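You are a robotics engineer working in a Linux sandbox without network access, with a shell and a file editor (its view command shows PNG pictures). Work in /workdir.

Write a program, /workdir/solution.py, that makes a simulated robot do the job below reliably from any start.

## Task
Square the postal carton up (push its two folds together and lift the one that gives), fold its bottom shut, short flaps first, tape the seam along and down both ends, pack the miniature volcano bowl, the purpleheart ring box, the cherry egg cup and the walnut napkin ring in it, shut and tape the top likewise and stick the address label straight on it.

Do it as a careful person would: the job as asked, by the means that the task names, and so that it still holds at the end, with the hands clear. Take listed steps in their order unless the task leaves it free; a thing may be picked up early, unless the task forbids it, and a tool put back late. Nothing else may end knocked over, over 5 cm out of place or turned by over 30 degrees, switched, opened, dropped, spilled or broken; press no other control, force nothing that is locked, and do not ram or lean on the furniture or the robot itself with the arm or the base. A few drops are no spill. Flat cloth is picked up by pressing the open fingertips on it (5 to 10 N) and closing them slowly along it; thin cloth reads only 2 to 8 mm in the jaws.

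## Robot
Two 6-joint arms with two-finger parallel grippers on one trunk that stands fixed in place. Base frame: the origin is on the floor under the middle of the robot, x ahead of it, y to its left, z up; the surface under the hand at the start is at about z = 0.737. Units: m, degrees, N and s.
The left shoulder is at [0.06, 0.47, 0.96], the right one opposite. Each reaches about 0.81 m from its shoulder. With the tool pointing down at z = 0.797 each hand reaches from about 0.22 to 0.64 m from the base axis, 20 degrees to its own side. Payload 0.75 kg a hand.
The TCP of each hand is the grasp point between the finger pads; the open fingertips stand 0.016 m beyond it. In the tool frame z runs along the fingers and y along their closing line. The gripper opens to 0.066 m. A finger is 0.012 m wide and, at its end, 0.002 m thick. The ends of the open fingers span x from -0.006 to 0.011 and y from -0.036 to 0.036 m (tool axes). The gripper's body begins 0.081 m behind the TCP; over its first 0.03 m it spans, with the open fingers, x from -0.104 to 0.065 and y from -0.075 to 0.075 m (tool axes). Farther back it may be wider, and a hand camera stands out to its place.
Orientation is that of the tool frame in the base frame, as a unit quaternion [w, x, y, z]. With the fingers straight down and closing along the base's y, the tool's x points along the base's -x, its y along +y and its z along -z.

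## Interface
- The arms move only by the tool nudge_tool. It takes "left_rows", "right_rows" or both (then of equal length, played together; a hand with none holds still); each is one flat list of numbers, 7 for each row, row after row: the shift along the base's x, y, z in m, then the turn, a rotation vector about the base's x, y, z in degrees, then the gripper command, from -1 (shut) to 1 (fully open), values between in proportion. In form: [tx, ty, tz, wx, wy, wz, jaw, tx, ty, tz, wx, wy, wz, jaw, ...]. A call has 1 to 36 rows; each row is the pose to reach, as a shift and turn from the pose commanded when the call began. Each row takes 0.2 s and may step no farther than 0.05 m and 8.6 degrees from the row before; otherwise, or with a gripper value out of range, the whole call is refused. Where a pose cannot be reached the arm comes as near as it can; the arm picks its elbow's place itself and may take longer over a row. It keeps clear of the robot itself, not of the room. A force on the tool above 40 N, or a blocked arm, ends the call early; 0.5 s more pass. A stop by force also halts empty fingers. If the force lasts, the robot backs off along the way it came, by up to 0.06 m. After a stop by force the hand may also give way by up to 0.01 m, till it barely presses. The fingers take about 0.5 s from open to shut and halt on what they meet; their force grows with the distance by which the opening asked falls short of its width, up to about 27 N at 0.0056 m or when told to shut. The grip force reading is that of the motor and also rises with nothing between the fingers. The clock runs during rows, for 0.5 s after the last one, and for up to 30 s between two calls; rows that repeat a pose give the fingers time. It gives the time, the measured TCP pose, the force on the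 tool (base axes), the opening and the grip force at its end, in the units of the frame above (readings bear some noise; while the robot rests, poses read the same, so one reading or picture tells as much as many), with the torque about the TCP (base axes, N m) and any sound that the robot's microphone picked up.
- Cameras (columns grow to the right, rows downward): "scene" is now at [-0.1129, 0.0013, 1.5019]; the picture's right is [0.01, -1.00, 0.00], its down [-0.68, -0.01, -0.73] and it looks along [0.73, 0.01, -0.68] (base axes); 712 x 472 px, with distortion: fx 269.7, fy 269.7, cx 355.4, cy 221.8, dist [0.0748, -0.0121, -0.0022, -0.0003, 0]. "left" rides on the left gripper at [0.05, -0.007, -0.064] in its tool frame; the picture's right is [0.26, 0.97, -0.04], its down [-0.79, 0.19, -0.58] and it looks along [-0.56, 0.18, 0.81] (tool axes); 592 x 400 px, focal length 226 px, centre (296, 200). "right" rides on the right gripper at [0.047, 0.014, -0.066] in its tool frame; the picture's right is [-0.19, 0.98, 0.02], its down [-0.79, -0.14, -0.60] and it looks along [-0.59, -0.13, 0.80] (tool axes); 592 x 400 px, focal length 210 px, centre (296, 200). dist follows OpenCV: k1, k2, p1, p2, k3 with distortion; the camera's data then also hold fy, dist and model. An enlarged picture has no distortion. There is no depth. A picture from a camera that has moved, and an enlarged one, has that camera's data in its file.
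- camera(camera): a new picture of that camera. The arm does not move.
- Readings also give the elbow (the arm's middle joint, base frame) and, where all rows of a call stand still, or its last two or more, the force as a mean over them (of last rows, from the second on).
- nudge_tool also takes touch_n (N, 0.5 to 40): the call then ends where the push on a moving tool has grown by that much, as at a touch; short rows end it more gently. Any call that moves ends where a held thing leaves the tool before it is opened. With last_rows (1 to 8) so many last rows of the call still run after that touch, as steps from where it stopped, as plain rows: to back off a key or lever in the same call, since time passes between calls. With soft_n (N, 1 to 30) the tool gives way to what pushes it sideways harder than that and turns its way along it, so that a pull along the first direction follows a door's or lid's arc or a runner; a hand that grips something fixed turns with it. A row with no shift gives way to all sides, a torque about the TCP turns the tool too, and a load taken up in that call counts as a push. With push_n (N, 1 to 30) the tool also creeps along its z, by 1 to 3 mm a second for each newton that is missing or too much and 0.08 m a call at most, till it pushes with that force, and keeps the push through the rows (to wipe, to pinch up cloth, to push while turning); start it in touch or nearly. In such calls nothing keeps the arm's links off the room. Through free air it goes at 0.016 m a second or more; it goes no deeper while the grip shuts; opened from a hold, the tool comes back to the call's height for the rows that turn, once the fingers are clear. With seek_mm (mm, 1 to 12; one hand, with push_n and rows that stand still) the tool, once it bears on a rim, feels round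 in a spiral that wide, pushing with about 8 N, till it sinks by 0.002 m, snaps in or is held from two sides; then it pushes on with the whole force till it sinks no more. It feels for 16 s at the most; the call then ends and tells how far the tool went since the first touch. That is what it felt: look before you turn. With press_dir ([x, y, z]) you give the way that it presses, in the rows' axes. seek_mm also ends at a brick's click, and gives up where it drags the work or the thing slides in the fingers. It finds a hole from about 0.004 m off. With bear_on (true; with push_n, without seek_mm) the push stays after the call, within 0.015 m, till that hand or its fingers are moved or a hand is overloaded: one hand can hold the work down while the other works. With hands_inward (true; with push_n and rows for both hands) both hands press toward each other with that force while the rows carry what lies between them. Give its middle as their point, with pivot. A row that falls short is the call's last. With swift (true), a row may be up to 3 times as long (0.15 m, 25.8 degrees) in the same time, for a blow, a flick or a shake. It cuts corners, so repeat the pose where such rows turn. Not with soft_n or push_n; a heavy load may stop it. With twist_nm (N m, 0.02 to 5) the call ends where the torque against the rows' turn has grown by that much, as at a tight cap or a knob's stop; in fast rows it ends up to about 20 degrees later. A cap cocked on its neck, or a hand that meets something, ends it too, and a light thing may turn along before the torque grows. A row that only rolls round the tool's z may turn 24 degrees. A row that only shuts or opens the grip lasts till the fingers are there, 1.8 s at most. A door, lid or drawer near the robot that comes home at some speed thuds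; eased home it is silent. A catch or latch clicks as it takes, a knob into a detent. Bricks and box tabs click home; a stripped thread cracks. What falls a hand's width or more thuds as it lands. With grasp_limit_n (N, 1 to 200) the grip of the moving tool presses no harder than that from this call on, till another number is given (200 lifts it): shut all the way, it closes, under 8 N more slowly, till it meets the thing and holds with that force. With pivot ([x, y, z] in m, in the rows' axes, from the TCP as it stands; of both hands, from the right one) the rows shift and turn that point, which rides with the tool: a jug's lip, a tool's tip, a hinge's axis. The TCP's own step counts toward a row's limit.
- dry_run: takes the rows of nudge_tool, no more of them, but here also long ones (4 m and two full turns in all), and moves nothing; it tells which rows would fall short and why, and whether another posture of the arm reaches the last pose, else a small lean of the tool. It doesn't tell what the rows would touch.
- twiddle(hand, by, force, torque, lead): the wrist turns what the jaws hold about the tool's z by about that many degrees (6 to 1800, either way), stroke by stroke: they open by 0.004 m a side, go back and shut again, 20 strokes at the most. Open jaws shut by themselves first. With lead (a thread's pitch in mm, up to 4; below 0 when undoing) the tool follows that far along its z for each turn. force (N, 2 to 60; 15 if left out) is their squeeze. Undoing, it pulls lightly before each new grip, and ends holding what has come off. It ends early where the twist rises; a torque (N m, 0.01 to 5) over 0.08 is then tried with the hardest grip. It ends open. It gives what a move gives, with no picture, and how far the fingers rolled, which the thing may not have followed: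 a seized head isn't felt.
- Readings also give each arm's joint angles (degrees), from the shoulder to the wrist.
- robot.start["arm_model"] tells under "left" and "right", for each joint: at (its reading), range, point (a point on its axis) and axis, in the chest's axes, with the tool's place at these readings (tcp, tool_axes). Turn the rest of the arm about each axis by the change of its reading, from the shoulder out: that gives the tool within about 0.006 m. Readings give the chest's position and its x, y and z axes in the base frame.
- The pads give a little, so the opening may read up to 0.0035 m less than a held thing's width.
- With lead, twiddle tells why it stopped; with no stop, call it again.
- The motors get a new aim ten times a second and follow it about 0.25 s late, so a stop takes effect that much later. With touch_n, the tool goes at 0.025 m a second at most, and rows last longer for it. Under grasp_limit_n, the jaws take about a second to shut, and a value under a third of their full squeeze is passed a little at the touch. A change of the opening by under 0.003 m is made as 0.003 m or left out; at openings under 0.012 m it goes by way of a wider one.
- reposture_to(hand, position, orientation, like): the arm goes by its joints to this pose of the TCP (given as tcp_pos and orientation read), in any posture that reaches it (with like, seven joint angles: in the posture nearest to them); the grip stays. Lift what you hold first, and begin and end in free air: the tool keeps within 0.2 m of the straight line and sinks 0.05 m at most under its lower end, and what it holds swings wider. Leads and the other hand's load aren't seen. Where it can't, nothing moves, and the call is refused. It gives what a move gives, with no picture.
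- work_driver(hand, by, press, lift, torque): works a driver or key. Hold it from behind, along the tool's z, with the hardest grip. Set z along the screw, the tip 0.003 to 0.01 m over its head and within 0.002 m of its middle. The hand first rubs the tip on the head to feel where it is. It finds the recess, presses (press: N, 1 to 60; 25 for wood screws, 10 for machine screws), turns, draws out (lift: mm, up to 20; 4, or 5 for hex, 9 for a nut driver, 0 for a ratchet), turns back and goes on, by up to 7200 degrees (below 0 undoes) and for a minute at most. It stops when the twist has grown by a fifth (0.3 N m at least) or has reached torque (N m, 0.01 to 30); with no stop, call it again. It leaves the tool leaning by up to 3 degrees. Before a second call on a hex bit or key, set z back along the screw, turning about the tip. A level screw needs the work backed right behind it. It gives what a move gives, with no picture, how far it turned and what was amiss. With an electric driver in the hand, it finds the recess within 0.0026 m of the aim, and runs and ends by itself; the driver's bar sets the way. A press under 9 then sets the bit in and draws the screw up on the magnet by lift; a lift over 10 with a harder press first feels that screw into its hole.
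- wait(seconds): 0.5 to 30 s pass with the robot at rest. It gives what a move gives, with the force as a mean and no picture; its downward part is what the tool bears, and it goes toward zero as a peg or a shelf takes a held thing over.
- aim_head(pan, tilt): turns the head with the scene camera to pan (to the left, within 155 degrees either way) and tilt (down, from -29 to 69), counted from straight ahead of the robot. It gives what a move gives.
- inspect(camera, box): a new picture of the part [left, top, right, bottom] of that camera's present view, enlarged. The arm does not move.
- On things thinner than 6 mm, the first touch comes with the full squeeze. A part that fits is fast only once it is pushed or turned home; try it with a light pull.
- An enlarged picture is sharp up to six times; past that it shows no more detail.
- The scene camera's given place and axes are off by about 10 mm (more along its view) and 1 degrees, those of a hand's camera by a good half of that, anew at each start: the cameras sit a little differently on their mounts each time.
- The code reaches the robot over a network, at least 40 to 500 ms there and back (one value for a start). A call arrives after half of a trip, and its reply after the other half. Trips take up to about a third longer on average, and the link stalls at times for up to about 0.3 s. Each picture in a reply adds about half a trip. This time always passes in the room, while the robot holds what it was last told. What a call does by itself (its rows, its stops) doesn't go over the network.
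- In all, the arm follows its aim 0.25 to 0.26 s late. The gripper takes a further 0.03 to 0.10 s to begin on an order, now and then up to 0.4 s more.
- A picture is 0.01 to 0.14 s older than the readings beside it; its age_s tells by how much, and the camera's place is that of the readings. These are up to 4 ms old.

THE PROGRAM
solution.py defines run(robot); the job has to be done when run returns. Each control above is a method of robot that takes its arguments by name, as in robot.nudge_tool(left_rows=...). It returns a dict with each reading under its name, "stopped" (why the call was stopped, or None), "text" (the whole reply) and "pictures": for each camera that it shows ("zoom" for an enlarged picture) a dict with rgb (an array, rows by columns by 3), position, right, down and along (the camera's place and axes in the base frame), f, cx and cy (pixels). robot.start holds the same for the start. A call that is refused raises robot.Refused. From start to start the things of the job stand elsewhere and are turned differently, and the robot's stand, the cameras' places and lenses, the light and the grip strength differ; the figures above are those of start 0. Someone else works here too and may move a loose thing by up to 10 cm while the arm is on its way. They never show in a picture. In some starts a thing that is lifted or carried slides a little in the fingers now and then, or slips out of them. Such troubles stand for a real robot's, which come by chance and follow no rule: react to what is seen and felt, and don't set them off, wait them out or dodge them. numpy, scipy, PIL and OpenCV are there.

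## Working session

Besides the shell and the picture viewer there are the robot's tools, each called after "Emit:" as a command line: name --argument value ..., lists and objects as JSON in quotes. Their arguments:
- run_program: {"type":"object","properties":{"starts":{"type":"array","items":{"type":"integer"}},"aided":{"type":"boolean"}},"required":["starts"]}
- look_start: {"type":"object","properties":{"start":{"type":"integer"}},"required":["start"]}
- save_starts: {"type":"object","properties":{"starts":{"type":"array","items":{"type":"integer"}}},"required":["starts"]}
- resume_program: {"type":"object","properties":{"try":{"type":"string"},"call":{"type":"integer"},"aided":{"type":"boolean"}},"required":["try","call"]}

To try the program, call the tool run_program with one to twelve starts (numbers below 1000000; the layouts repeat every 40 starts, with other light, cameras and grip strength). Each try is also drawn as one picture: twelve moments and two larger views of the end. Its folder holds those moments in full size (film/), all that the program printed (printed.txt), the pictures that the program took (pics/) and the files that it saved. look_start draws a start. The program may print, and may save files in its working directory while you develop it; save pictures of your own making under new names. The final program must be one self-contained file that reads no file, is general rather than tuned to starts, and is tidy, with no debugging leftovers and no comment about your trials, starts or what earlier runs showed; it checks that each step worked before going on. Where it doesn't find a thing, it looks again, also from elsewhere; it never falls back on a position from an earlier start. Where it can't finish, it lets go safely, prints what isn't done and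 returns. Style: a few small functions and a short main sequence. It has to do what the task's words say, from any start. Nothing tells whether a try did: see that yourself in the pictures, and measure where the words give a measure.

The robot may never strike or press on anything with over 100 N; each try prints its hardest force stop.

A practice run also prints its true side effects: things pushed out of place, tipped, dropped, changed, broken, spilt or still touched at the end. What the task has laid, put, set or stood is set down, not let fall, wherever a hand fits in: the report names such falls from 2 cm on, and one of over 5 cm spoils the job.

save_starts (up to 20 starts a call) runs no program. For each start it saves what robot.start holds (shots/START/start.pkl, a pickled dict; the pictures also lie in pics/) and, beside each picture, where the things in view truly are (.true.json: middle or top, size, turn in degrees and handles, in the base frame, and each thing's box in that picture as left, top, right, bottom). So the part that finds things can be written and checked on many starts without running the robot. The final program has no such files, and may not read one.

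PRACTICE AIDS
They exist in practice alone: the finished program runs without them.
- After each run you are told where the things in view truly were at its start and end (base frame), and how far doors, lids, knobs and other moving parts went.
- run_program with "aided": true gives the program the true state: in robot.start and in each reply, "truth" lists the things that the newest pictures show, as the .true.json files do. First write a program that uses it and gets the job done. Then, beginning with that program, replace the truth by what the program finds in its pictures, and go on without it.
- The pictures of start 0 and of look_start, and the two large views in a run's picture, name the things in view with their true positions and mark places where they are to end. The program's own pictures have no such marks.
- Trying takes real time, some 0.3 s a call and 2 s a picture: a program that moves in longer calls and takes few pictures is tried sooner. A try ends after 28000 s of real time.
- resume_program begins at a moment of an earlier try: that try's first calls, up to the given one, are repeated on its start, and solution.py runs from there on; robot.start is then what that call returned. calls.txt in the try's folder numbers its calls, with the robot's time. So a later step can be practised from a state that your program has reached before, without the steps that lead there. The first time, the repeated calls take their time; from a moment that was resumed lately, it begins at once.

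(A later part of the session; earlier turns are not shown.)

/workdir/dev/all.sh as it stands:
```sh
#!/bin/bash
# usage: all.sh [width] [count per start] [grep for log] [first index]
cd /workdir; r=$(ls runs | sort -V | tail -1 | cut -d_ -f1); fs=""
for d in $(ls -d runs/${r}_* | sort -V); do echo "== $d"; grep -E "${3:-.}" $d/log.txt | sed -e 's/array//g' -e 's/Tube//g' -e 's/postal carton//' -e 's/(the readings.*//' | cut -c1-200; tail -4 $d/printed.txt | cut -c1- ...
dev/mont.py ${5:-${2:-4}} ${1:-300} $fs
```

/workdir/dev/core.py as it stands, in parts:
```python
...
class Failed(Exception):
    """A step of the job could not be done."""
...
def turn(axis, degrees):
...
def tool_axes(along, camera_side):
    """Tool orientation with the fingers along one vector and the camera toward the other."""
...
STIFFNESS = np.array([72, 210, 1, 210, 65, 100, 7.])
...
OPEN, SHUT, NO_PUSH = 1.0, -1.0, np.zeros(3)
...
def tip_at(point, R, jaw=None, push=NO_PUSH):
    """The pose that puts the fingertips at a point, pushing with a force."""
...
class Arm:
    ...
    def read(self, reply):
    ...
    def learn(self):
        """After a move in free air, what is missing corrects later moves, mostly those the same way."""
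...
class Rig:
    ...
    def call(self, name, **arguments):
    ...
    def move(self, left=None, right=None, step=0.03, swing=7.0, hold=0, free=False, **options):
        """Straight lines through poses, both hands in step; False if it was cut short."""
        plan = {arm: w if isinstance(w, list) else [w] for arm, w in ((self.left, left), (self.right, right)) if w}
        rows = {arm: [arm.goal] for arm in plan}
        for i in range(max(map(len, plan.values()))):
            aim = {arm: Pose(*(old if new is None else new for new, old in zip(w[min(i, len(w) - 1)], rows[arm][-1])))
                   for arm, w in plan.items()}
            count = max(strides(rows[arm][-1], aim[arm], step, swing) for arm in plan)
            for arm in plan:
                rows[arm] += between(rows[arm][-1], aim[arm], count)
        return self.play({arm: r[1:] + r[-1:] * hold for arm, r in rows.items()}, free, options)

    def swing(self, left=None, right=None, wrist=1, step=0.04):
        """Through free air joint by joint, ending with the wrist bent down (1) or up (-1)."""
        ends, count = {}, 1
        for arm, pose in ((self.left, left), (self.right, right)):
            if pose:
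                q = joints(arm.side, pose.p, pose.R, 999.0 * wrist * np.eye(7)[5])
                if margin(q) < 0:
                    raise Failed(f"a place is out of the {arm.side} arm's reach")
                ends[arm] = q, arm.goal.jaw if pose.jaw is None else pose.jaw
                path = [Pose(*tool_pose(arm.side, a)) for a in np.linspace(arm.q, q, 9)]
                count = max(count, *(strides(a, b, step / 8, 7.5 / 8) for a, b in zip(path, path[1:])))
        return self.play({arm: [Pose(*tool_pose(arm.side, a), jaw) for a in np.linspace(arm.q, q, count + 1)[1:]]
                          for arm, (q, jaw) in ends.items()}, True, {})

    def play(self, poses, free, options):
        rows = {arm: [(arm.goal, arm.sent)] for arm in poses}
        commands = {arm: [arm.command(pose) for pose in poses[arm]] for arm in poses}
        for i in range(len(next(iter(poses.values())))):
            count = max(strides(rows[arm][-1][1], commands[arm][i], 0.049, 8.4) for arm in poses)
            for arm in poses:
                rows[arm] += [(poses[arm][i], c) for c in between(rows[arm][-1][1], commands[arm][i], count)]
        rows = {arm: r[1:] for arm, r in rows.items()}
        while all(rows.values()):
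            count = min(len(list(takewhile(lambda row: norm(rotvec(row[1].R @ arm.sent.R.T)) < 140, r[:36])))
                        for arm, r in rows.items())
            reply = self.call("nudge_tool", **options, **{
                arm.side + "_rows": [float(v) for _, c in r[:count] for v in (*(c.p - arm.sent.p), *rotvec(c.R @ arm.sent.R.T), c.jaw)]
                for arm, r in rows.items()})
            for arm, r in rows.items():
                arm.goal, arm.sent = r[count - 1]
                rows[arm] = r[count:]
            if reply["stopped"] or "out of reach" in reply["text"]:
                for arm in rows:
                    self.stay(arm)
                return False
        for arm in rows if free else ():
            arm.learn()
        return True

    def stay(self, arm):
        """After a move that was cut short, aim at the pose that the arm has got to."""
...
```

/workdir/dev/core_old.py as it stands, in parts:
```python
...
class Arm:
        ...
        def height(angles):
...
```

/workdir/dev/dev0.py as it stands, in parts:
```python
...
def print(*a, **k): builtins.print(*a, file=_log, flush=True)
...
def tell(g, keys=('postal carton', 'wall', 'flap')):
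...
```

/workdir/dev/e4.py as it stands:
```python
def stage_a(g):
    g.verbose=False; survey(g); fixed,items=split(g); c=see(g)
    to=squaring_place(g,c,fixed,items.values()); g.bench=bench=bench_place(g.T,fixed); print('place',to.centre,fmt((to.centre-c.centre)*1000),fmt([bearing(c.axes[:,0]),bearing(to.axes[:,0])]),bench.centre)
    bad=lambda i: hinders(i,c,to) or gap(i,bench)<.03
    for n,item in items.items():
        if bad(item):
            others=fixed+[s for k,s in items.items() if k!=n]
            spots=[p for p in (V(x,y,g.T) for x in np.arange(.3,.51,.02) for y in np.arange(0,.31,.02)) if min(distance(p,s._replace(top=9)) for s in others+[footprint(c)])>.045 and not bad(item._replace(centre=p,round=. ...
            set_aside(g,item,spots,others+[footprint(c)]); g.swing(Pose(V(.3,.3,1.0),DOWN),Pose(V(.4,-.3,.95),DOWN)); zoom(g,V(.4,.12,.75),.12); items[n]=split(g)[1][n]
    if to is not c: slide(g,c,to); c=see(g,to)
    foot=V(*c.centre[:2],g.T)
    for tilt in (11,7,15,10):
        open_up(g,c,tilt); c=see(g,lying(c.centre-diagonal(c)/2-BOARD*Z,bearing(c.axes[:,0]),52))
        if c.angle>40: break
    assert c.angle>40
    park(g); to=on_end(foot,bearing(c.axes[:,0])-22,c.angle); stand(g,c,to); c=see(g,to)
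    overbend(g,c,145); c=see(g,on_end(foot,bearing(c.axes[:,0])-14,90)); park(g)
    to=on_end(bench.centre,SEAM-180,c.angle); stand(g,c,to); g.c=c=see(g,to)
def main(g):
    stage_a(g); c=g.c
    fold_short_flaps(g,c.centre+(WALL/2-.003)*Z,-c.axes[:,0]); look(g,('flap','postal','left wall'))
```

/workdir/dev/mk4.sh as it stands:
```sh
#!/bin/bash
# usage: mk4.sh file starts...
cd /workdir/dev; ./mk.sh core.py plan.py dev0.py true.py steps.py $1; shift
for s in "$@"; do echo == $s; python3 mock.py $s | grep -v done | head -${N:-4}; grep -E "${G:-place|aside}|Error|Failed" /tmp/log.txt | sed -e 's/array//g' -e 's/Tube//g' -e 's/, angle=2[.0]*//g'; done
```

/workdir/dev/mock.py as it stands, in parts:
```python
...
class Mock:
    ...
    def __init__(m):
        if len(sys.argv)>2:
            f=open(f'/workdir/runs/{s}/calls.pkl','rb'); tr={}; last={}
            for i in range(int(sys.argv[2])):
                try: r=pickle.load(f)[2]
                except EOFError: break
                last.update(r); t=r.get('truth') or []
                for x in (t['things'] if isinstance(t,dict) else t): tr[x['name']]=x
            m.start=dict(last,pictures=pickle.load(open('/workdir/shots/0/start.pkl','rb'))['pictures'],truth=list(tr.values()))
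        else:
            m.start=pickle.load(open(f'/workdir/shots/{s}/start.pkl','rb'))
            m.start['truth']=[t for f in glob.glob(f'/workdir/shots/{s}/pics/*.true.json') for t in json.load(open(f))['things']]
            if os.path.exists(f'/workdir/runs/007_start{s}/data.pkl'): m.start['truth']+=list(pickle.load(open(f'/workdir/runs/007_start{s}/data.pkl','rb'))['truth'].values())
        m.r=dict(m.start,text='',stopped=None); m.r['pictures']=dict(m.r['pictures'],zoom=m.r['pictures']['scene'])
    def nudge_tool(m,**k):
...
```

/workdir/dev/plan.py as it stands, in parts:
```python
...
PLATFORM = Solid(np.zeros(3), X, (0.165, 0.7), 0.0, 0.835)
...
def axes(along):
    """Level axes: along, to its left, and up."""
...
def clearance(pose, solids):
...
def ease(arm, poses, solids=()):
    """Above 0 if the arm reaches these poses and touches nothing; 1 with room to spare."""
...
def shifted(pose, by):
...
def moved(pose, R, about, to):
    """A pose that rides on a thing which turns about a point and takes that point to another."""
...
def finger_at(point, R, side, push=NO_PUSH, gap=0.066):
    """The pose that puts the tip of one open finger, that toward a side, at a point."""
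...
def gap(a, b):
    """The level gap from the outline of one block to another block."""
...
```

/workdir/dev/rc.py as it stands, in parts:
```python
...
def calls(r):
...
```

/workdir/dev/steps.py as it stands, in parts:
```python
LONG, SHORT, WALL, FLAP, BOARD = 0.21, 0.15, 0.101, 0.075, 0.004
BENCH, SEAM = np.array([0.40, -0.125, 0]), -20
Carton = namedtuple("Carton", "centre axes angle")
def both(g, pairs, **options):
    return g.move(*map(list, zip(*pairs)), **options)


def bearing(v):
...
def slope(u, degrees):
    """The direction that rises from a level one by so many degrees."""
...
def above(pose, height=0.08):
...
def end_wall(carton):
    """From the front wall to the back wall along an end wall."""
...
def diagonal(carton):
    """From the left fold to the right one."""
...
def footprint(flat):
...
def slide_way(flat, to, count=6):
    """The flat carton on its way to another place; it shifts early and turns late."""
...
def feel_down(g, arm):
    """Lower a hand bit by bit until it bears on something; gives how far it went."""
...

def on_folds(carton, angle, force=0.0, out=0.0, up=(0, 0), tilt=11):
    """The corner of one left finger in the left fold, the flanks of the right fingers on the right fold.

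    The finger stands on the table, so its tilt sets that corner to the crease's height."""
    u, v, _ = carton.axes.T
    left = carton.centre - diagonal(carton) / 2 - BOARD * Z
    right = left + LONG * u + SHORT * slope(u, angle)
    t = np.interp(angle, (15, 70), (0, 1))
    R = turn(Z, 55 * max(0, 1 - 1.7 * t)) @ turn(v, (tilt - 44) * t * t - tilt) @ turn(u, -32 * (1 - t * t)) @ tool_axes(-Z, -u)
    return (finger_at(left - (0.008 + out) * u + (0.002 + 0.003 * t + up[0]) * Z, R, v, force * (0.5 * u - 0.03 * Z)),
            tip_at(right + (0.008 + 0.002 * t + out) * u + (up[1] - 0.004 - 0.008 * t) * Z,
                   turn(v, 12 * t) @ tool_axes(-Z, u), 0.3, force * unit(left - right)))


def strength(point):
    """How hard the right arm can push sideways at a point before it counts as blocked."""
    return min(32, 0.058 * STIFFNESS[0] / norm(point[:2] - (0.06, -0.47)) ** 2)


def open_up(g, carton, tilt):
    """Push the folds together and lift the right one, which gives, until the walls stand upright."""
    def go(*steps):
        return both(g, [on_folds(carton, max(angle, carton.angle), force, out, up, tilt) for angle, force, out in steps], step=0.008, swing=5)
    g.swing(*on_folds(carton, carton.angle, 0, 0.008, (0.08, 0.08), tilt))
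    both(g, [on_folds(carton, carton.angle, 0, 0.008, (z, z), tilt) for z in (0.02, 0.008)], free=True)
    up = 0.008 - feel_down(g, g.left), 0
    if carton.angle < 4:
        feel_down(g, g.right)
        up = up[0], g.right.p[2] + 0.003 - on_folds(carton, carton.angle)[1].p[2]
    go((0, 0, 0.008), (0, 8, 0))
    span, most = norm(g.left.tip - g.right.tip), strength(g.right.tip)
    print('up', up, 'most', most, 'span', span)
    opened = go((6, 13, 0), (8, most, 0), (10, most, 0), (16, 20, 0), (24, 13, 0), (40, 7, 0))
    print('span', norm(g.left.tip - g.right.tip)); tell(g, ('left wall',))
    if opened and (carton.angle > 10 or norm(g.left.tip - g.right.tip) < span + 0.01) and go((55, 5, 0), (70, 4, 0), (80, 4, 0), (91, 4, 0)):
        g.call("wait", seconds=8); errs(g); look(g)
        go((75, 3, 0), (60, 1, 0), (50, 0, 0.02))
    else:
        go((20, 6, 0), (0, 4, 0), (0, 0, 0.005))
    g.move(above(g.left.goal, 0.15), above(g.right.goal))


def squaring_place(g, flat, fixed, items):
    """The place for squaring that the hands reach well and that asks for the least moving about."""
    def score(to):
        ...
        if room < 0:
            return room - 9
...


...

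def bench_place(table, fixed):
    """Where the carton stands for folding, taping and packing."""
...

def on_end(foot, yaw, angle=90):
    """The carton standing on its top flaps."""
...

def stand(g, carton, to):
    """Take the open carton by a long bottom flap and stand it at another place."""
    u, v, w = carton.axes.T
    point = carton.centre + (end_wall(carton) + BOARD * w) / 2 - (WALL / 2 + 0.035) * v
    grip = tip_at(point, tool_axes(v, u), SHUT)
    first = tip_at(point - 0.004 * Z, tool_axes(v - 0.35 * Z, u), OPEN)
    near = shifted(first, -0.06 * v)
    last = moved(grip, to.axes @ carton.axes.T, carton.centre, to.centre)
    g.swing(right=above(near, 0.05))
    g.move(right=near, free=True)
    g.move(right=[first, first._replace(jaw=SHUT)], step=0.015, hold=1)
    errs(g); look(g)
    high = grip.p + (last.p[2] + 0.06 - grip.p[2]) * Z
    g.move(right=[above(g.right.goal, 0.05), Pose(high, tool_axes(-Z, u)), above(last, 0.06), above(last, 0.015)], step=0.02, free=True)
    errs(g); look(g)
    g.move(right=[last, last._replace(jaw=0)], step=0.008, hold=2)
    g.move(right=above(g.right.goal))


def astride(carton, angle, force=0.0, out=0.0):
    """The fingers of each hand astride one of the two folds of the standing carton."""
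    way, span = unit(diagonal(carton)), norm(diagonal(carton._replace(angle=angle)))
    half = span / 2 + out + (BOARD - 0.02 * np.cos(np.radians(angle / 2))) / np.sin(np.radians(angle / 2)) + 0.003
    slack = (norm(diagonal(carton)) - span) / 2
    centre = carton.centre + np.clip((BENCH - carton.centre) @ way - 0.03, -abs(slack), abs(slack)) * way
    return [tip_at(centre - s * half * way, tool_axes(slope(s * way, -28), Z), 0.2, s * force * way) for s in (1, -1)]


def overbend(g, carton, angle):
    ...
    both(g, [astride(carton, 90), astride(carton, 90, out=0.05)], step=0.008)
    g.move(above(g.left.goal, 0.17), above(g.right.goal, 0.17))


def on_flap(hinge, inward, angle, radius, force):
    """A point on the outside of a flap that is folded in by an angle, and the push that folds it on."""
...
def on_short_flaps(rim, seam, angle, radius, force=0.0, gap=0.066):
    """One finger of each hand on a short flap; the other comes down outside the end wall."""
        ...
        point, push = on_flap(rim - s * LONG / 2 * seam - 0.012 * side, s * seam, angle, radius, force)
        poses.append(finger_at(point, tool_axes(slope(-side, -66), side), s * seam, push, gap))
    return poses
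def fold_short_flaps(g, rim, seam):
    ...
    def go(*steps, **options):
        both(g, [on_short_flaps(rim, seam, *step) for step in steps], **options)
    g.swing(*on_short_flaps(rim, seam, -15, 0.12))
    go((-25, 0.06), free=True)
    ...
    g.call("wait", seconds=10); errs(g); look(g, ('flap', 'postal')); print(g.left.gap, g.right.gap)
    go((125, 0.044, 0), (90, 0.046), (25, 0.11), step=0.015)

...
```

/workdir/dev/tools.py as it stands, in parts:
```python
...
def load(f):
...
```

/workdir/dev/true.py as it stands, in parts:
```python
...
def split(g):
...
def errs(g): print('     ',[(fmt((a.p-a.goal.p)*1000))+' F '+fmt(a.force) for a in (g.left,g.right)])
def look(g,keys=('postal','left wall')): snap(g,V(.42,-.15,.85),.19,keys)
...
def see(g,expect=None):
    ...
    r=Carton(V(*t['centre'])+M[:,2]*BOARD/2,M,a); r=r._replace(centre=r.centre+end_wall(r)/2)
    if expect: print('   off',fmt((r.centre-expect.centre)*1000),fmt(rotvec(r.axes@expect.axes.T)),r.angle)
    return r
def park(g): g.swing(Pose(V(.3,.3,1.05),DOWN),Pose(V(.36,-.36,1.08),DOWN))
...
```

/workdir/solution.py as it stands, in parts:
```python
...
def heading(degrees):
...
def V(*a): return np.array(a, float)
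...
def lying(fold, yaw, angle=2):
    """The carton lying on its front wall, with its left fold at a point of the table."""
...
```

```bash
cd /workdir/dev; python3 - <<'E'
c=open('core.py').read()
c=c.replace('''                    self.stay(arm)
                return False
''','''                    self.stay(arm)
                raise Failed("a move was cut short")
''').replace('''            arm.learn()
        return True
''','''            arm.learn()
''').replace("; False if it was cut short.",".").replace("return self.play(","self.play(").replace("                          for arm, (q, jaw) in ends","                   for arm, (q, jaw) in ends")
open('core.py','w').write(c)
s=open('steps.py').read()
s=s.replace("    return g.move(*map","    g.move(*map").replace("        return both(g, [on_folds","        both(g, [on_folds")
a=s.index("    span, most = norm("); b=s.index("def squaring_place")
s=s[:a]+'''    span = norm(g.left.tip - g.right.tip)
    for force in (13, 18, 21, 24, 27, 30) if carton.angle < 4 else (14,):
        go((8, force, 0))
        if norm(g.right.sent.p - g.right.p) > 0.052:
            break
    print('up', up, 'most', force, 'span', span); tell(g, ('left wall',))
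    go((12, force - 2, 0), (17, 18, 0), (24, 13, 0), (40, 7, 0))
    print('span', norm(g.left.tip - g.right.tip)); tell(g, ('left wall',))
    if norm(g.left.tip - g.right.tip) < span + 0.012:
        go((55, 5, 0), (70, 4, 0), (80, 4, 0), (91, 4, 0))
        g.call("wait", seconds=8); errs(g); look(g)
        go((75, 3, 0), (55, 1, 0), (40, 0, 0.015))
    else:
        go((20, 6, 0), (0, 4, 0), (0, 0, 0.005))
    g.move(above(g.left.goal, 0.15), above(g.right.goal))


'''+s[b:]
a=s.index("def stand(g"); b=s.index("def astride")
s=s[:a]+'''def stand(g, carton, to):
    """Take the open carton by a long bottom flap and stand it at another place."""
    u, v, w = carton.axes.T
    hinge = carton.centre + (end_wall(carton) + BOARD * w) / 2 - (WALL / 2 + BOARD) * v

    def way(bend, yaw):
        grip = tip_at(hinge - 0.038 * v, turn(w, yaw) @ tool_axes(v, u), SHUT)
        bent, edge = moved(grip, turn(u, -bend), hinge, hinge), hinge - FLAP * v
        around = moved(grip, turn(u, -bend), edge, edge + min(bend, 25) * 0.0006 * w)._replace(jaw=OPEN)
        return [shifted(around, -0.06 * around.R[:, 2]), around, bent, moved(grip, to.axes @ carton.axes.T, carton.centre, to.centre)]
    bend, yaw = max(product(range(0, 61, 10), (0, 20, 35)), key=lambda c: min(ease(g.right, way(*c)), 0.8) - c[0] / 200 - c[1] / 1000)
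    near, around, bent, last = way(bend, yaw)
    print('stand', bend, yaw, ease(g.right, way(bend, yaw)))
    g.swing(right=above(near, 0.05))
    g.move(right=near, free=True)
    g.move(right=around, step=0.015)
    errs(g); look(g)
    g.move(right=bent, step=0.015, hold=1)
    errs(g); look(g)
    hanging = moved(last, turn(Z, bearing(u) - bearing(to.axes[:, 0])), last.p, [*(bent.p + last.p)[:2] / 2, last.p[2] + 0.07])
    g.move(right=[above(bent, 0.04), hanging, above(last, 0.07), above(last, 0.015)], step=0.02, free=True)
    errs(g); look(g)
    g.move(right=[last, last._replace(jaw=0)], step=0.008, hold=2)
    g.move(right=above(g.right.goal))


'''+s[b:]
s=s.replace("g.move(above(g.left.goal, 0.17), above(g.right.goal, 0.17))","g.move(above(g.left.goal, 0.15), above(g.right.goal, 0.15))").replace("g.swing(*on_short_flaps(rim, seam, -15, 0.12))","g.swing(*on_short_flaps(rim, seam, -15, 0.1))").replace("(90, 0.046), (25, 0.11), step","(90, 0.046), (15, 0.085), step").replace("slope(-side, -66)","slope(-side, -64)")
open('steps.py','w').write(s)
t=open('true.py').read()
t=t.replace("r.angle)\n    return r","r.angle); assert r.angle<30 or abs(r.centre[2]-expect.centre[2])<.03\n    return r")
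open('true.py','w').write(t)
E
sed -i 's/c.angle>40/c.angle>35/; s/\]),52))/]),42))/; s/\])-22,c.angle/])-17,c.angle/; s/\])-14,90/])-18,90/' e4.py
N=8 G="stand" ./mk4.sh e4.py 14 4 | cut -c1-200
```

```text
== 14
stand 60 0 0.6625019929402806
stand 0 0 1.0
== 4
stand 50 0 1.0
stand 0 0 1.0
```

Emit:
run_program --starts '[7,4]' --aided true

```text
start 7: the program ran to its end; ended at 224 s after 111 calls; force stops 0; side effects: none; picture: runs/057_start7/film.png
truly, at the start (base frame, m): postal carton middle [0.473, -0.124, 0.737], turned -75.0 degrees; miniature volcano bowl middle [0.461, 0.034, 0.746], turned -83.0 degrees; postal carton inside top [0.43, -0.135, 0.814], turned -75.0 degrees; purpleheart ring box middle [0.295, 0.096, 0.756], turned -143.0 degrees; cherry egg cup middle [0.355, 0.146, 0.755], turned -115.0 degrees; walnut napkin ring middle [0.392, 0.043, 0.751], turned 124.0 degrees; address label middle [0.576, 0.11, 0.81], turned -76.0 degrees; jaw screw middle [0.359, 0.239, 0.769], turned -163.0 degrees; postal carton front bottom flap middle [0.387, -0.146, 0.737], turned to 0.0 degrees (shut 90.0, open 0.0); postal carton back bottom flap middle [0.426, -0.291, 0.746], turned to 0.0 degrees (shut 90.0, open 0.0); postal carton left bottom flap middle [0.384, -0.116, 0.743], turned to 0.0 degrees (shut 90.0, open 0.0); jaw screw middle [0.403, 0.252, 0.769], turned -163.0 degrees; jaw screw middle [0.446, 0.266, 0.769], turned -163.0 degrees; postal carton back wall middle [0.512, -0.268, 0.746], turned to 178.0 degrees (shut 90.0, open 0.0); postal carton left wall middle [0.466, -0.094, 0.743], turned to 2.0 degrees (shut 90.0, open 0.0); screw rack middle [0.446, 0.266, 0.754], turned -73.0 degrees
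truly, at the end (base frame, m): postal carton middle [0.396, -0.143, 0.737], turned -87.0 degrees; miniature volcano bowl middle [0.461, 0.034, 0.746], turned -83.0 degrees; postal carton inside top [0.352, -0.145, 0.814], turned -87.0 degrees; purpleheart ring box middle [0.295, 0.096, 0.756], turned -143.0 degrees; cherry egg cup middle [0.355, 0.146, 0.755], turned -115.0 degrees; walnut napkin ring middle [0.417, 0.101, 0.751], turned 126.0 degrees; address label middle [0.576, 0.11, 0.81], turned -76.0 degrees; postal carton left wall middle [0.395, -0.113, 0.743], turned to 2.0 degrees (shut 90.0, open 0.0); postal carton right wall middle [0.404, -0.323, 0.739], turned to 2.0 degrees (shut 90.0, open 0.0); postal carton left bottom flap middle [0.31, -0.117, 0.743], turned to 0.0 degrees (shut 90.0, open 0.0); postal carton back wall middle [0.403, -0.293, 0.746], turned to 178.0 degrees (shut 90.0, open 0.0); postal carton left top flap middle [0.48, -0.109, 0.743], turned to 0.0 degrees (shut 90.0, open 0.0); postal carton right bottom flap middle [0.319, -0.327, 0.739], turned to -0.0 degrees (shut 90.0, open 0.0); postal carton right top flap middle [0.489, -0.319, 0.739], turned to -0.0 degrees (shut 90.0, open 0.0); red tape gun middle [0.56, -0.473, 0.764], turned 56.0 degrees; postal carton back bottom flap middle [0.314, -0.297, 0.746], turned to 0.0 degrees (shut 90.0, open 0.0)
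truly, parts that move: postal carton front bottom flap turns from 90 (shut) to 0 (open) degrees: 0 at the start, 0 to 0 on the way, 0 at the end; postal carton back bottom flap turns from 90 (shut) to 0 (open) degrees: 0 at the start, 0 to 0 on the way, 0 at the end; postal carton left bottom flap turns from 90 (shut) to 0 (open) degrees: 0 at the start, 0 to 0 on the way, 0 at the end; postal carton back wall turns from 90 (shut) to 0 (open) degrees: 178 at the start, 171 to 178 on the way, 178 at the end; postal carton left wall turns from 90 (shut) to 0 (open) degrees: 2 at the start, 2 to 9 on the way, 2 at the end; postal carton right bottom flap turns from 90 (shut) to 0 (open) degrees: -0 at the start, -0 to -0 on the way, -0 at the end; postal carton left top flap turns from 90 (shut) to 0 (open) degrees: 0 at the start, 0 to 0 on the way, 0 at the end; postal carton front top flap turns from 90 (shut) to 0 (open) degrees: 0 at the start, 0 to 0.1 on the way, 0.1 at the end

start 4: the program ran to its end; ended at 136 s after 61 calls; force stops 0; side effects: pk carton is still touched; pk carton left bottom is still touched; pk carton right bottom is still touched; pk carton back bottom is still touched; picture: runs/057_start4/film.png
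truly, at the start (base frame, m): postal carton middle [0.36, -0.157, 0.742], turned -87.0 degrees; miniature volcano bowl middle [0.427, 0.125, 0.752], turned -98.0 degrees; postal carton inside top [0.316, -0.159, 0.819], turned -87.0 degrees; purpleheart ring box middle [0.455, 0.048, 0.762], turned -19.0 degrees; cherry egg cup middle [0.503, 0.149, 0.759], turned 61.0 degrees; walnut napkin ring middle [0.312, -0.008, 0.757], turned 141.0 degrees; address label middle [0.61, 0.07, 0.816], turned -100.0 degrees; jaw screw middle [0.39, 0.246, 0.775], turned -177.0 degrees; jaw screw middle [0.436, 0.248, 0.775], turned -177.0 degrees; jaw screw middle [0.482, 0.251, 0.775], turned -177.0 degrees; screw rack middle [0.482, 0.251, 0.759], turned -87.0 degrees; jaw screw middle [0.528, 0.254, 0.775], turned -177.0 degrees; postal carton left bottom flap middle [0.274, -0.132, 0.749], turned to 0.0 degrees (shut 90.0, open 0.0); red hex key middle [0.581, 0.257, 0.798], turned -87.0 degrees; postal carton left wall middle [0.358, -0.127, 0.749], turned to 2.0 degrees (shut 90.0, open 0.0); postal carton front bottom flap middle [0.271, -0.162, 0.742], turned to 0.0 degrees (shut 90.0, open 0.0)
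truly, at the end (base frame, m): postal carton middle [0.391, -0.039, 0.87], turned -88.0 degrees; miniature volcano bowl middle [0.427, 0.125, 0.752], turned -98.0 degrees; postal carton inside top [0.471, -0.036, 0.908], turned -88.0 degrees; purpleheart ring box middle [0.455, 0.048, 0.762], turned -19.0 degrees; cherry egg cup middle [0.503, 0.149, 0.759], turned 61.0 degrees; walnut napkin ring middle [0.324, 0.14, 0.757], turned 141.0 degrees; address label middle [0.61, 0.07, 0.816], turned -100.0 degrees; postal carton left wall middle [0.412, -0.006, 0.868], turned to 14.2 degrees (shut 90.0, open 0.0); postal carton right wall middle [0.415, -0.217, 0.869], turned to 14.2 degrees (shut 90.0, open 0.0); postal carton back wall middle [0.436, -0.183, 0.867], turned to 165.8 degrees (shut 90.0, open 0.0); postal carton right bottom flap middle [0.425, -0.215, 0.954], turned to 4.7 degrees (shut 90.0, open 0.0); postal carton left bottom flap middle [0.419, -0.005, 0.953], turned to 0.4 degrees (shut 90.0, open 0.0); postal carton back bottom flap middle [0.446, -0.182, 0.955], turned to -3.9 degrees (shut 90.0, open 0.0); postal carton left top flap middle [0.406, -0.006, 0.783], turned to -1.3 degrees (shut 90.0, open 0.0); postal carton front bottom flap middle [0.399, -0.038, 0.959], turned to 0.3 degrees (shut 90.0, open 0.0); postal carton right top flap middle [0.407, -0.217, 0.785], turned to -0.4 degrees (shut 90.0, open 0.0)
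truly, parts that move: postal carton left bottom flap turns from 90 (shut) to 0 (open) degrees: 0 at the start, -0.3 to 0.4 on the way, 0.4 at the end; postal carton left wall turns from 90 (shut) to 0 (open) degrees: 2 at the start, 2 to 90.1 on the way, 14.2 at the end; postal carton front bottom flap turns from 90 (shut) to 0 (open) degrees: 0 at the start, 0 to 0.3 on the way, 0.3 at the end; postal carton back top flap turns from 90 (shut) to 0 (open) degrees: 0 at the start, -1.1 to 0 on the way, -0.6 at the end; postal carton back wall turns from 90 (shut) to 0 (open) degrees: 178 at the start, 89.9 to 178 on the way, 165.8 at the end; postal carton back bottom flap turns from 90 (shut) to 0 (open) degrees: 0 at the start, -13.8 to 0 on the way, -3.9 at the end; postal carton left top flap turns from 90 (shut) to 0 (open) degrees: 0 at the start, -2.1 to 0 on the way, -1.3 at the end; postal carton front top flap turns from 90 (shut) to 0 (open) degrees: 0 at the start, 0 to 2.7 on the way, 1.4 at the end
```

```bash
cd /workdir; sed -i "s/-e 's\/Tube\/\/g'/-e 's\/np.float64\/\/g' -E -e 's\/([0-9]\\\\.[0-9]{4})[0-9]+\/\\\\1\/g'/; s/-e 's\/(the readings.\*\/\/'//" dev/all.sh; dev/all.sh 200 18 . 18 6 | grep -vE "missing|aside|place|Traceback|File" | cut -c1-150
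```

```text
== runs/057_start4
  T 6  [0.36, -0.157, 0.742] yaw -87.0 tilt 0
up ((-0.0044), (0.0023)) most 30 span 0.3424
  T 36 lw:9
span 0.3421
  T 37 lw:38
      ['-0 -1 5 F 0 4 1', '-2 3 -1 F -4 -3 1']
  T 40 lw:90  [0.357, -0.151, 0.747] yaw -84.0 tilt 2
  T 43 lw:42  [0.358, -0.157, 0.742] yaw -85.0 tilt 0
   off -0 -0 -0 0 0 2 41.8
stand 50 0 1.0
      ['-0 1 -1 F 3 -2 2', '-1 -1 -1 F -1 -2 2']
  T 48 lw:42  [0.358, -0.157, 0.742] yaw -85.0 tilt 0
      ['-0 1 -1 F 4 -2 2', '2 -1 2 F 0 -1 -2']
  T 50 lw:2  [0.355, -0.12, 0.805] yaw -85.0 tilt 31
      ['-0 1 -1 F 3 -2 1', '1 -2 -0 F 0 0 1']
  T 52 lw:32  [0.346, -0.131, 0.886] yaw -100.0 tilt 87
  T 55 lw:32  [0.35, -0.12, 0.867] yaw -101.0 tilt 90
   off 15 41 0 0 0 1 31.7
  ! 59 ['stopped in row 33 (right hand): the arm was blocked; the commanded pose is now the measured one']
  ! 61 ['stopped (right hand): the held thing left the tool; the commanded pose is now the measured one']
e "solution.py", line 340, in play
    ok = super().play(poses, free, options)
    raise Failed("a move was cut short")
<run_path>.Failed: a move was cut short
== runs/057_start7
  T 6  [0.473, -0.124, 0.737] yaw -75.0 tilt 0
  T 23 lw:2  [0.395, -0.148, 0.737] yaw -88.0 tilt 0
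   off 18 -3 0 0 0 2 2.0
up ((-0.0094), (0.0021)) most 30 span 0.3479
  T 44 lw:9
span 0.3878
  T 45 lw:2
  T 48 lw:2  [0.396, -0.143, 0.737] yaw -87.0 tilt 0
   off 3 -14 -48 0 0 1 2.0
up ((-0.0094), (0.0023)) most 13 span 0.3970
  T 62 lw:2
span 0.3777
  T 63 lw:2
      ['20 9 17 F -4 3 12', '-10 -38 -5 F -4 -2 -0']
  T 66 lw:2  [0.396, -0.143, 0.737] yaw -87.0 tilt 0
  T 69 lw:2  [0.396, -0.143, 0.737] yaw -87.0 tilt 0
   off 1 -19 -48 0 0 0 2.0
up ((-0.0069), (0.0019)) most 13 span 0.3856
  T 84 lw:2
span 0.3701
  T 85 lw:2
      ['19 7 15 F -2 3 10', '-13 -27 1 F -4 -2 -0']
  T 88 lw:2  [0.396, -0.143, 0.737] yaw -87.0 tilt 0
  T 91 lw:2  [0.396, -0.143, 0.737] yaw -87.0 tilt 0
   off 1 -19 -48 0 0 0 2.0
up ((-0.0044), (0.0023)) most 13 span 0.3851
  T 104 lw:2
span 0.3659
  T 105 lw:2
      ['18 8 12 F -1 2 7', '-14 -27 0 F -3 -2 -0']
  T 108 lw:2  [0.396, -0.143, 0.737] yaw -87.0 tilt 0
  T 111 lw:2  [0.396, -0.143, 0.737] yaw -87.0 tilt 0
   off 1 -19 -48 0 0 0 2.0
    ~~~~^^^^^^^^^^^^
    stage_a(g); c=g.c
    ~~~~~~~^^^
    assert c.angle>35
           ^^^^^^^^^^
AssertionError
```

```bash
cd /workdir; dev/mont.py 5 260 $(ls runs/057_start4/pics/*zoom.png | sort -V | tail -4) $(ls runs/057_start4/film/*.png | sort -V | tail -1) $(ls runs/057_start7/pics/*zoom.png | sort -V | tail -8 | head -3) $(ls runs/057_start7/film/*.png | sort -V | sed -n '5p;7p'); python3 - <<'E'
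import pickle
f=open('/workdir/runs/057_start7/calls.pkl','rb')
for i in range(62):
    c=pickle.load(f); r=c[2]
    if i+1 in (38,40,42,43,44,45,46,57,58,59,60,61): print(i+1,r['left_tcp_pos'],r['left_contact_force'],r['right_tcp_pos'],r['right_contact_force'])
f=open('/workdir/runs/057_start4/calls.pkl','rb')
for i in range(60):
    c=pickle.load(f); r=c[2]
    if i+1 in (56,57,58,59): print(i+1,r['left_tcp_pos'],r['left_contact_force'],r['right_tcp_pos'],r['right_contact_force'],r['right_joint angles'])
E
```

```text
38 [0.3841, -0.0475, 0.7685] [-7.8, 18.2, 11.2] [0.4026, -0.4031, 0.753] [-2.1, -7.1, -2.2]
40 [0.3845, -0.0479, 0.7685] [-7.3, 21.6, 10.7] [0.4046, -0.4021, 0.7697] [-1.2, -14.7, -3.8]
42 [0.3844, -0.0477, 0.7683] [-4.4, 22.1, 9.3] [0.4044, -0.4014, 0.7701] [-0.8, -21.9, -0.7]
43 [0.3844, -0.0476, 0.7683] [-7.9, 27.4, 9.8] [0.4047, -0.4012, 0.7704] [0.6, -25.6, -0.5]
44 [0.3845, -0.0476, 0.7683] [-6.0, 25.4, 10.4] [0.4047, -0.4012, 0.7704] [1.6, -27.6, -1.1]
45 [0.3763, -0.0271, 0.7655] [-8.4, 2.0, 7.7] [0.403, -0.4152, 0.8348] [-0.9, 0.6, -3.3]
46 [0.4001, -0.0291, 0.7678] [3.8, -8.7, 2.4] [0.4075, -0.457, 0.7519] [-8.2, 6.0, 18.2]
57 [0.404, -0.0214, 0.7681] [-8.4, 9.1, 8.7] [0.4146, -0.4585, 0.7541] [0.7, 0.1, 1.2]
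58 [0.404, -0.0214, 0.7681] [-7.5, 10.3, 8.3] [0.4119, -0.4554, 0.7524] [1.2, 0.0, 1.4]
59 [0.404, -0.0214, 0.7681] [-8.0, 10.2, 8.8] [0.4124, -0.4542, 0.7518] [1.3, -1.1, 2.9]
60 [0.4041, -0.0215, 0.768] [-6.9, 8.7, 9.0] [0.4127, -0.4542, 0.7516] [-3.2, -1.2, 9.7]
61 [0.4048, -0.0254, 0.768] [-5.4, 9.9, 7.7] [0.411, -0.4297, 0.7517] [1.5, 0.4, -2.0]
56 [0.3499, 0.0307, 1.0473] [-3.4, 4.7, -0.5] [0.3793, -0.3583, 1.034] [5.2, -0.5, 0.2] [-6.8, 2.3, 0.0, 107.2, 48.1, 91.9, 41.7]
57 [0.3724, -0.0058, 1.0452] [-3.8, 4.6, -1.3] [0.3871, -0.3762, 1.0456] [4.8, -1.2, -0.5] [-13.9, 1.7, 0.0, 111.8, 58.4, 92.2, 61.3]
58 [0.3699, -0.0083, 0.8752] [0.9, -0.7, 1.6] [0.3843, -0.3764, 0.874] [0.5, -0.8, 2.1] [-14.1, 22.8, 0.0, 122.6, 61.1, 76.2, 33.8]
59 [0.3991, 0.0048, 0.8717] [-0.5, 1.8, 0.6] [0.4118, -0.217, 0.8737] [-1.3, -1.7, 1.9] [13.0, 22.9, 0.0, 121.9, 86.8, 56.9, 40.7]
```

View /workdir/pics/m.png

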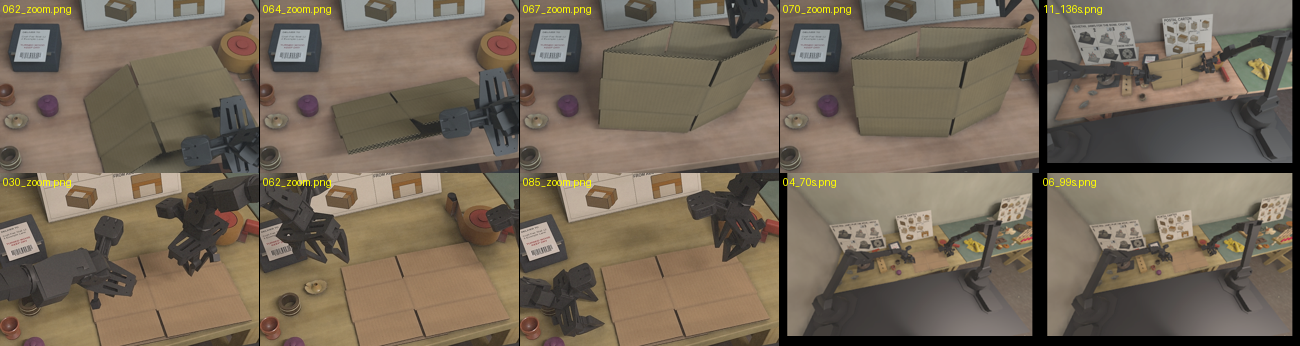

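```bash
cd /workdir; python3 dev/blk.py 057_start7 057_start4; python3 - <<'E'
import pickle,numpy as np
f=open('/workdir/runs/057_start7/calls.pkl','rb')
for i in range(46):
    c=pickle.load(f); r=c[2]
    if i+1 in (44,45): print(i+1,[l for l in r['text'].split('\n') if not l.startswith(('left_','right_','chest','head'))],np.reshape(c[1]['right_rows'],(-1,7))[::2,1].round(3))
E
sed -n 44,47p runs/057_start7/calls.txt | cut -c1-200
```

```text
s/057_start7 39:2/2 20>28(40) dt1.3 | 40:2/2 28>36(37) dt1.3 | 41:2/2 36>41(42) dt1.3 | 42:1/1 41>46(47) dt1.1 | 43:1/1 46>52(52) dt1.1 | 44:2/2 52>57(57) dt1.3 | 45:15/15 57>60(95) dt4.4 | 46:15/15 60>41(76) dt3.9 | 47:6/6 41>59(105) dt2.1
s/057_start4 32:2/2 20>26(26) dt1.3 | 33:2/2 26>30(30) dt1.3 | 34:2/2 30>33(34) dt1.3 | 35:1/1 33>38(38) dt1.1 | 36:2/2 38>42(42) dt1.3 | 59:33/33 4>62(212) dt7.9 BLOCK
44 ['clock: 83.0', "left joints allow a turn about the tool's z of: [160.0, -180.0]", "right joints allow a turn about the tool's z of: [250.0, -90.0]"] [0.003]
45 ['clock: 87.4', "left joints allow a turn about the tool's z of: [130.0, -220.0]", "right joints allow a turn about the tool's z of: [260.0, -90.0]"] [-0.001 -0.007 -0.017 -0.023 -0.026 -0.019 -0.016 -0.013]
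44 83.0 s nudge_tool
45 87.4 s nudge_tool
46 91.3 s nudge_tool
47 93.4 s nudge_tool
```

```bash
cd /workdir/dev; cat > lead.py <<'E'
import sys,glob,pickle,io,os,re
import numpy as np
os.chdir('/tmp')
for arg in sys.argv[1:]:
    d,ns=arg.split(':'); d=glob.glob('/workdir/runs/'+d)[0]; S={}; exec(open(d+'/solution.py').read(),S)
    f=open(d+'/states.pkl','rb'); St={}
    while True:
        try: n,b=pickle.load(f); St[n]=b
        except EOFError: break
    for n in map(int,ns.split(',')):
        g=S['_Un'](io.BytesIO(St[n])).load()
        print(d[-11:],n,*[f"{k[0]} lead {S['fmt']((a.sent.p-a.p)*1000)} rot {np.linalg.norm(S['rotvec'](a.sent.R@a.R.T)):.1f} F {S['fmt'](a.force)} |" for k in('left','right') for a in [g[k]]])
E
python3 lead.py 053_start14:31,32,33 047_start10:27 057_start7:42,43,44,45,46 057_start4:36,37
```

```text
053_start14 31 l lead -20 -35 24 rot 4.7 F -2 18 2 | r lead -3 50 21 rot 5.0 F 1 -18 -3 |
053_start14 32 l lead -23 -40 28 rot 5.4 F -2 18 2 | r lead -8 59 21 rot 5.8 F -1 -24 -2 |
053_start14 33 l lead -21 -37 26 rot 5.0 F -2 18 2 | r lead -7 52 19 rot 4.9 F 0 -20 -1 |
047_start10 27 l lead -20 -34 28 rot 5.4 F -2 16 6 | r lead -5 59 13 rot 4.9 F 6 -22 -2 |
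/057_start7 42 l lead -25 -32 19 rot 4.7 F -4 22 9 | r lead 3 44 14 rot 5.4 F -1 -22 -1 |
/057_start7 43 l lead -27 -35 22 rot 5.1 F -8 27 10 | r lead 2 50 14 rot 6.0 F 1 -26 -0 |
/057_start7 44 l lead -30 -38 24 rot 5.5 F -6 25 10 | r lead 0 55 14 rot 6.6 F 2 -28 -1 |
/057_start7 45 l lead -11 -19 8 rot 2.9 F -8 2 8 | r lead 5 56 21 rot 7.4 F -1 1 -3 |
/057_start7 46 l lead -19 -23 16 rot 3.8 F 4 -9 2 | r lead -1 41 7 rot 5.1 F -8 6 18 |
/057_start4 36 l lead -21 -30 28 rot 4.9 F -3 20 6 | r lead 0 41 11 rot 5.0 F 4 -23 -1 |
/057_start4 37 l lead 4 -9 12 rot 2.4 F -9 12 5 | r lead 5 11 12 rot 2.3 F 1 -4 -2 |
```

```bash
cd /workdir/dev
cat > /tmp/t.py <<'E'
import os; os.chdir('/tmp'); exec(open('/workdir/solution.py').read())
class A: side='right'
for x in (.36,.38,.40,.42,.44):
  o=[]
  for cy in (-100,-85,-70):
    carton=lying(V(x,-.17,.733)-.18*heading(cy),cy,42); u,v,w=carton.axes.T
    hinge = carton.centre + (end_wall(carton) + BOARD * w) / 2 - (WALL / 2 + BOARD) * v
    def way(bend,yaw):
        grip = tip_at(hinge - 0.045 * v, turn(w, yaw) @ tool_axes(v, u), SHUT); edge=hinge-FLAP*v
        around = moved(grip, turn(u, -bend), edge, edge + bend * 0.0003 * w)._replace(jaw=.3)
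        return [shifted(around, -0.045/np.cos(np.radians(yaw)) * around.R[:, 2]), around]
    o.append([next((b for b in range(0,70,5) if ease(A,way(b,y))>.6),99) for y in (0,35,45,55,65)])
  builtins.print(x,o)
E
python3 /tmp/t.py
```

```text
0.36 [[45, 55, 99, 99, 99], [45, 99, 99, 99, 99], [45, 40, 35, 15, 15]]
0.38 [[45, 55, 99, 99, 99], [45, 99, 55, 50, 45], [45, 30, 15, 15, 10]]
0.4 [[45, 99, 99, 65, 65], [45, 99, 45, 40, 15], [35, 15, 10, 10, 0]]
0.42 [[40, 45, 99, 60, 55], [35, 99, 35, 15, 15], [30, 15, 10, 5, 0]]
0.44 [[35, 40, 99, 60, 45], [35, 50, 30, 10, 10], [30, 10, 5, 0, 0]]
```

```bash
cd /workdir/dev; python3 - <<'E'
s=open('steps.py').read()
a=s.index("def on_folds("); b=s.index("def bench_place")
s=s[:a]+'''def on_folds(carton, angle, force=0.0, out=0.0, up=(0, 0), tilt=11):
    """The corner of one left finger in the left fold, the flanks of the right fingers on the right fold.

    That finger stands on the table, so its tilt sets its corner to the crease's height. From square on,
    the right hand bears down so that the table alone holds the carton."""
    u, v, _ = carton.axes.T
    left = carton.centre - diagonal(carton) / 2 - BOARD * Z
    right = left + LONG * u + SHORT * slope(u, angle)
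    t = np.interp(angle, (15, 70), (0, 1))
    R = turn(Z, 55 * max(0, 1 - 1.7 * t)) @ turn(v, (tilt - 44) * t * t - tilt) @ turn(u, -32 * (1 - t * t)) @ tool_axes(-Z, -u)
    return (finger_at(left - (0.008 + out) * u + (0.002 + 0.003 * t + up[0]) * Z, R, v, force * (0.5 - 0.4 * t) * u),
            tip_at(right + (0.008 + 0.008 * t + out) * u + (up[1] - 0.004 - 0.004 * t) * Z, turn(v, 26 * t) @ tool_axes(-Z, u), 0.3,
                   -force * slope(u, np.interp(angle, (0, 80, 92, 110), (0, 32, 72, 85)))))


def strength(point):
    """How hard the right arm can push sideways at a point before it counts as blocked."""
    return min(27, 0.052 * STIFFNESS[0] / norm(point[:2] - (0.06, -0.47)) ** 2)


def square_up(g, carton, tilt, over):
    """Push the folds together and lift the right one, which gives, so far over that the walls spring back to square."""
    def go(*steps):
        both(g, [on_folds(carton, max(angle, carton.angle), force, out, up, tilt) for angle, force, out in steps], step=0.008, swing=5)

    def go_right(*steps):
        g.move(right=[on_folds(carton, angle, force, 0, up)[1] for angle, force in steps], step=0.006)
    g.swing(*on_folds(carton, carton.angle, 0, 0.008, (0.08, 0.08), tilt))
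    both(g, [on_folds(carton, carton.angle, 0, 0.008, (z, z), tilt) for z in (0.02, 0.008)], free=True)
    up = 0.008 - feel_down(g, g.left), 0
    if carton.angle < 4:
        feel_down(g, g.right)
        up = up[0], g.right.p[2] + 0.003 - on_folds(carton, carton.angle)[1].p[2]
    go((0, 0, 0.008), (0, 8, 0))
    span = norm(g.left.tip - g.right.tip)
    for force in (13, 18, 21, 23, 25, 27) if carton.angle < 4 else (14,):
        go((8, force, 0))
        if norm(g.right.sent.p - g.right.p) > 0.053 or norm(g.right.force) > 23:
            break
    print('up', up, 'most', force, 'span', span); tell(g, ('left wall',))
    go((12, force - 2, 0), (17, 18, 0), (24, 13, 0), (40, 7, 0))
    print('span', norm(g.left.tip - g.right.tip)); tell(g, ('left wall',))
    if norm(g.left.tip - g.right.tip) > span + 0.012:
        go((20, 6, 0), (0, 4, 0), (0, 0, 0.005))
        raise Failed("the carton did not open")
    go((55, 5, 0), (70, 4, 0), (80, 4, 0), (92, 10, 0))
    errs(g); look(g)
    g.move([above(shifted(g.left.goal, -0.01 * carton.axes[:, 0]), 0.06), above(shifted(g.left.goal, -0.15 * carton.axes[:, 0]), 0.16)])
    errs(g); look(g)
    go_right(*((angle, 9) for angle in np.linspace(100, over, 5)))
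    g.call("wait", seconds=10); errs(g); look(g)
    go_right((125, 5), (110, 3), (100, 0))
    g.move(right=above(shifted(g.right.goal, 0.04 * carton.axes[:, 0])), step=0.015)


def squaring_place(g, flat, fixed, items):
    """The place for squaring that the hands reach well and that asks for the least moving about."""
    def score(to):
        hands = [on_folds(to, 2, out=0.008), on_folds(to, 45), on_folds(to, 90), (on_folds(to, 90)[0], on_folds(to, 142)[1])]
        room = min(ease(arm, poses, fixed) for arm, poses in zip((g.left, g.right), zip(*hands)))
        if room < 0:
            return room - 9
        gaps = [min(gap(footprint(t), solid) for solid in [PLATFORM, *fixed]) for t in slide_way(flat, to)]
        return (min(room, 0.6) + 50 * min(0, min(gaps) - min(gaps[0], 0.015), *(leaning_room(to, solid) for solid in fixed))
                + strength(hands[0][1].p) / 20 - 0.15 * sum(hinders(item, flat, to) for item in items) - 0.1 * (to is not flat)
                - norm(to.centre - flat.centre) - norm(to.axes - flat.axes) / 5)
    return max([flat] + [Carton(np.array([x, y, flat.centre[2]]), axes(heading(yaw)), flat.angle)
                         for x in np.arange(0.36, 0.45, 0.02) for y in np.arange(-0.26, -0.05, 0.02)
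                         for yaw in (bearing(flat.axes[:, 0]), -90, -75, -60)], key=score)


def leaning_room(flat, solid):
    """How far a block is from the left wall when that leans out past square."""
    reach = min(0.125, 1.35 * (solid.top - flat.centre[2] + 0.012))
    return gap(solid, footprint(flat._replace(centre=flat.centre - reach * flat.axes[:, 0]))) - 0.008


def hinders(item, flat, to):
    """Whether an item stands in the way of sliding the carton to a place and squaring it there."""
    return (min(clearance(on_folds(to, angle, out=0.015)[0], [item]) for angle in (2, 45, 90)) < 0.008 or leaning_room(to, item) < 0
            or to is not flat and min(gap(item, footprint(t)) for t in slide_way(flat, to)[1:]) < 0.008)


'''+s[b:]
a=s.index("def astride"); b=s.index("def on_flap(")
s=s[:a]+s[b:]
s=s.replace("product(range(0, 61, 10), (0, 20, 35))","product(range(0, 41, 5), (-20, 0, 20, 40))")
open('steps.py','w').write(s)
e=open('e4.py').read()
a=e.index("    foot=V("); b=e.index("def main")
e=e[:a]+'''    square_up(g,c,11,142); c=see(g,lying(c.centre-diagonal(c)/2-BOARD*Z,bearing(c.axes[:,0]),90))
    assert c.angle>75
    park(g); to=on_end(bench.centre,SEAM-180,c.angle); stand(g,c,to); g.c=c=see(g,to)
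'''+e[b:]
open('e4.py','w').write(e)
m=open('mock.py').read()
m=m.replace("        m.r=dict(m.start,text","            for f in glob.glob(f'/workdir/runs/*_start{s}/truth.pkl'): m.start['truth']+=list(pickle.load(open(f,'rb')).values())\n        m.r=dict(m.start,text")
open('mock.py','w').write(m)
E
N=8 G="stand|place" ./mk4.sh e4.py 14 4 7 23 | cut -c1-200
```

```text
== 14
place [ 0.4    -0.18    0.7406] -30 -25 0 -85 -85 [ 0.4   -0.125  0.734]
stand 15 0 0.8037839893967414
== 4
place [ 0.36   -0.24    0.7466] -4 -8 0 -87 -90 [ 0.4   -0.125  0.741]
stand 20 -20 1.0
== 7
place [ 0.38   -0.22    0.7416] -112 -24 0 -75 -90 [ 0.4   -0.125  0.735]
stand 20 -20 1.0
== 23
place [ 0.36   -0.22    0.7526] -101 -59 0 -92 -90 [ 0.4   -0.125  0.746]
stand 15 -20 1.0
```

Emit:
run_program --starts '[7,14]' --aided true

```text
start 7: the simulator could not run this start; take another

start 14: the simulator could not run this start; take another
```

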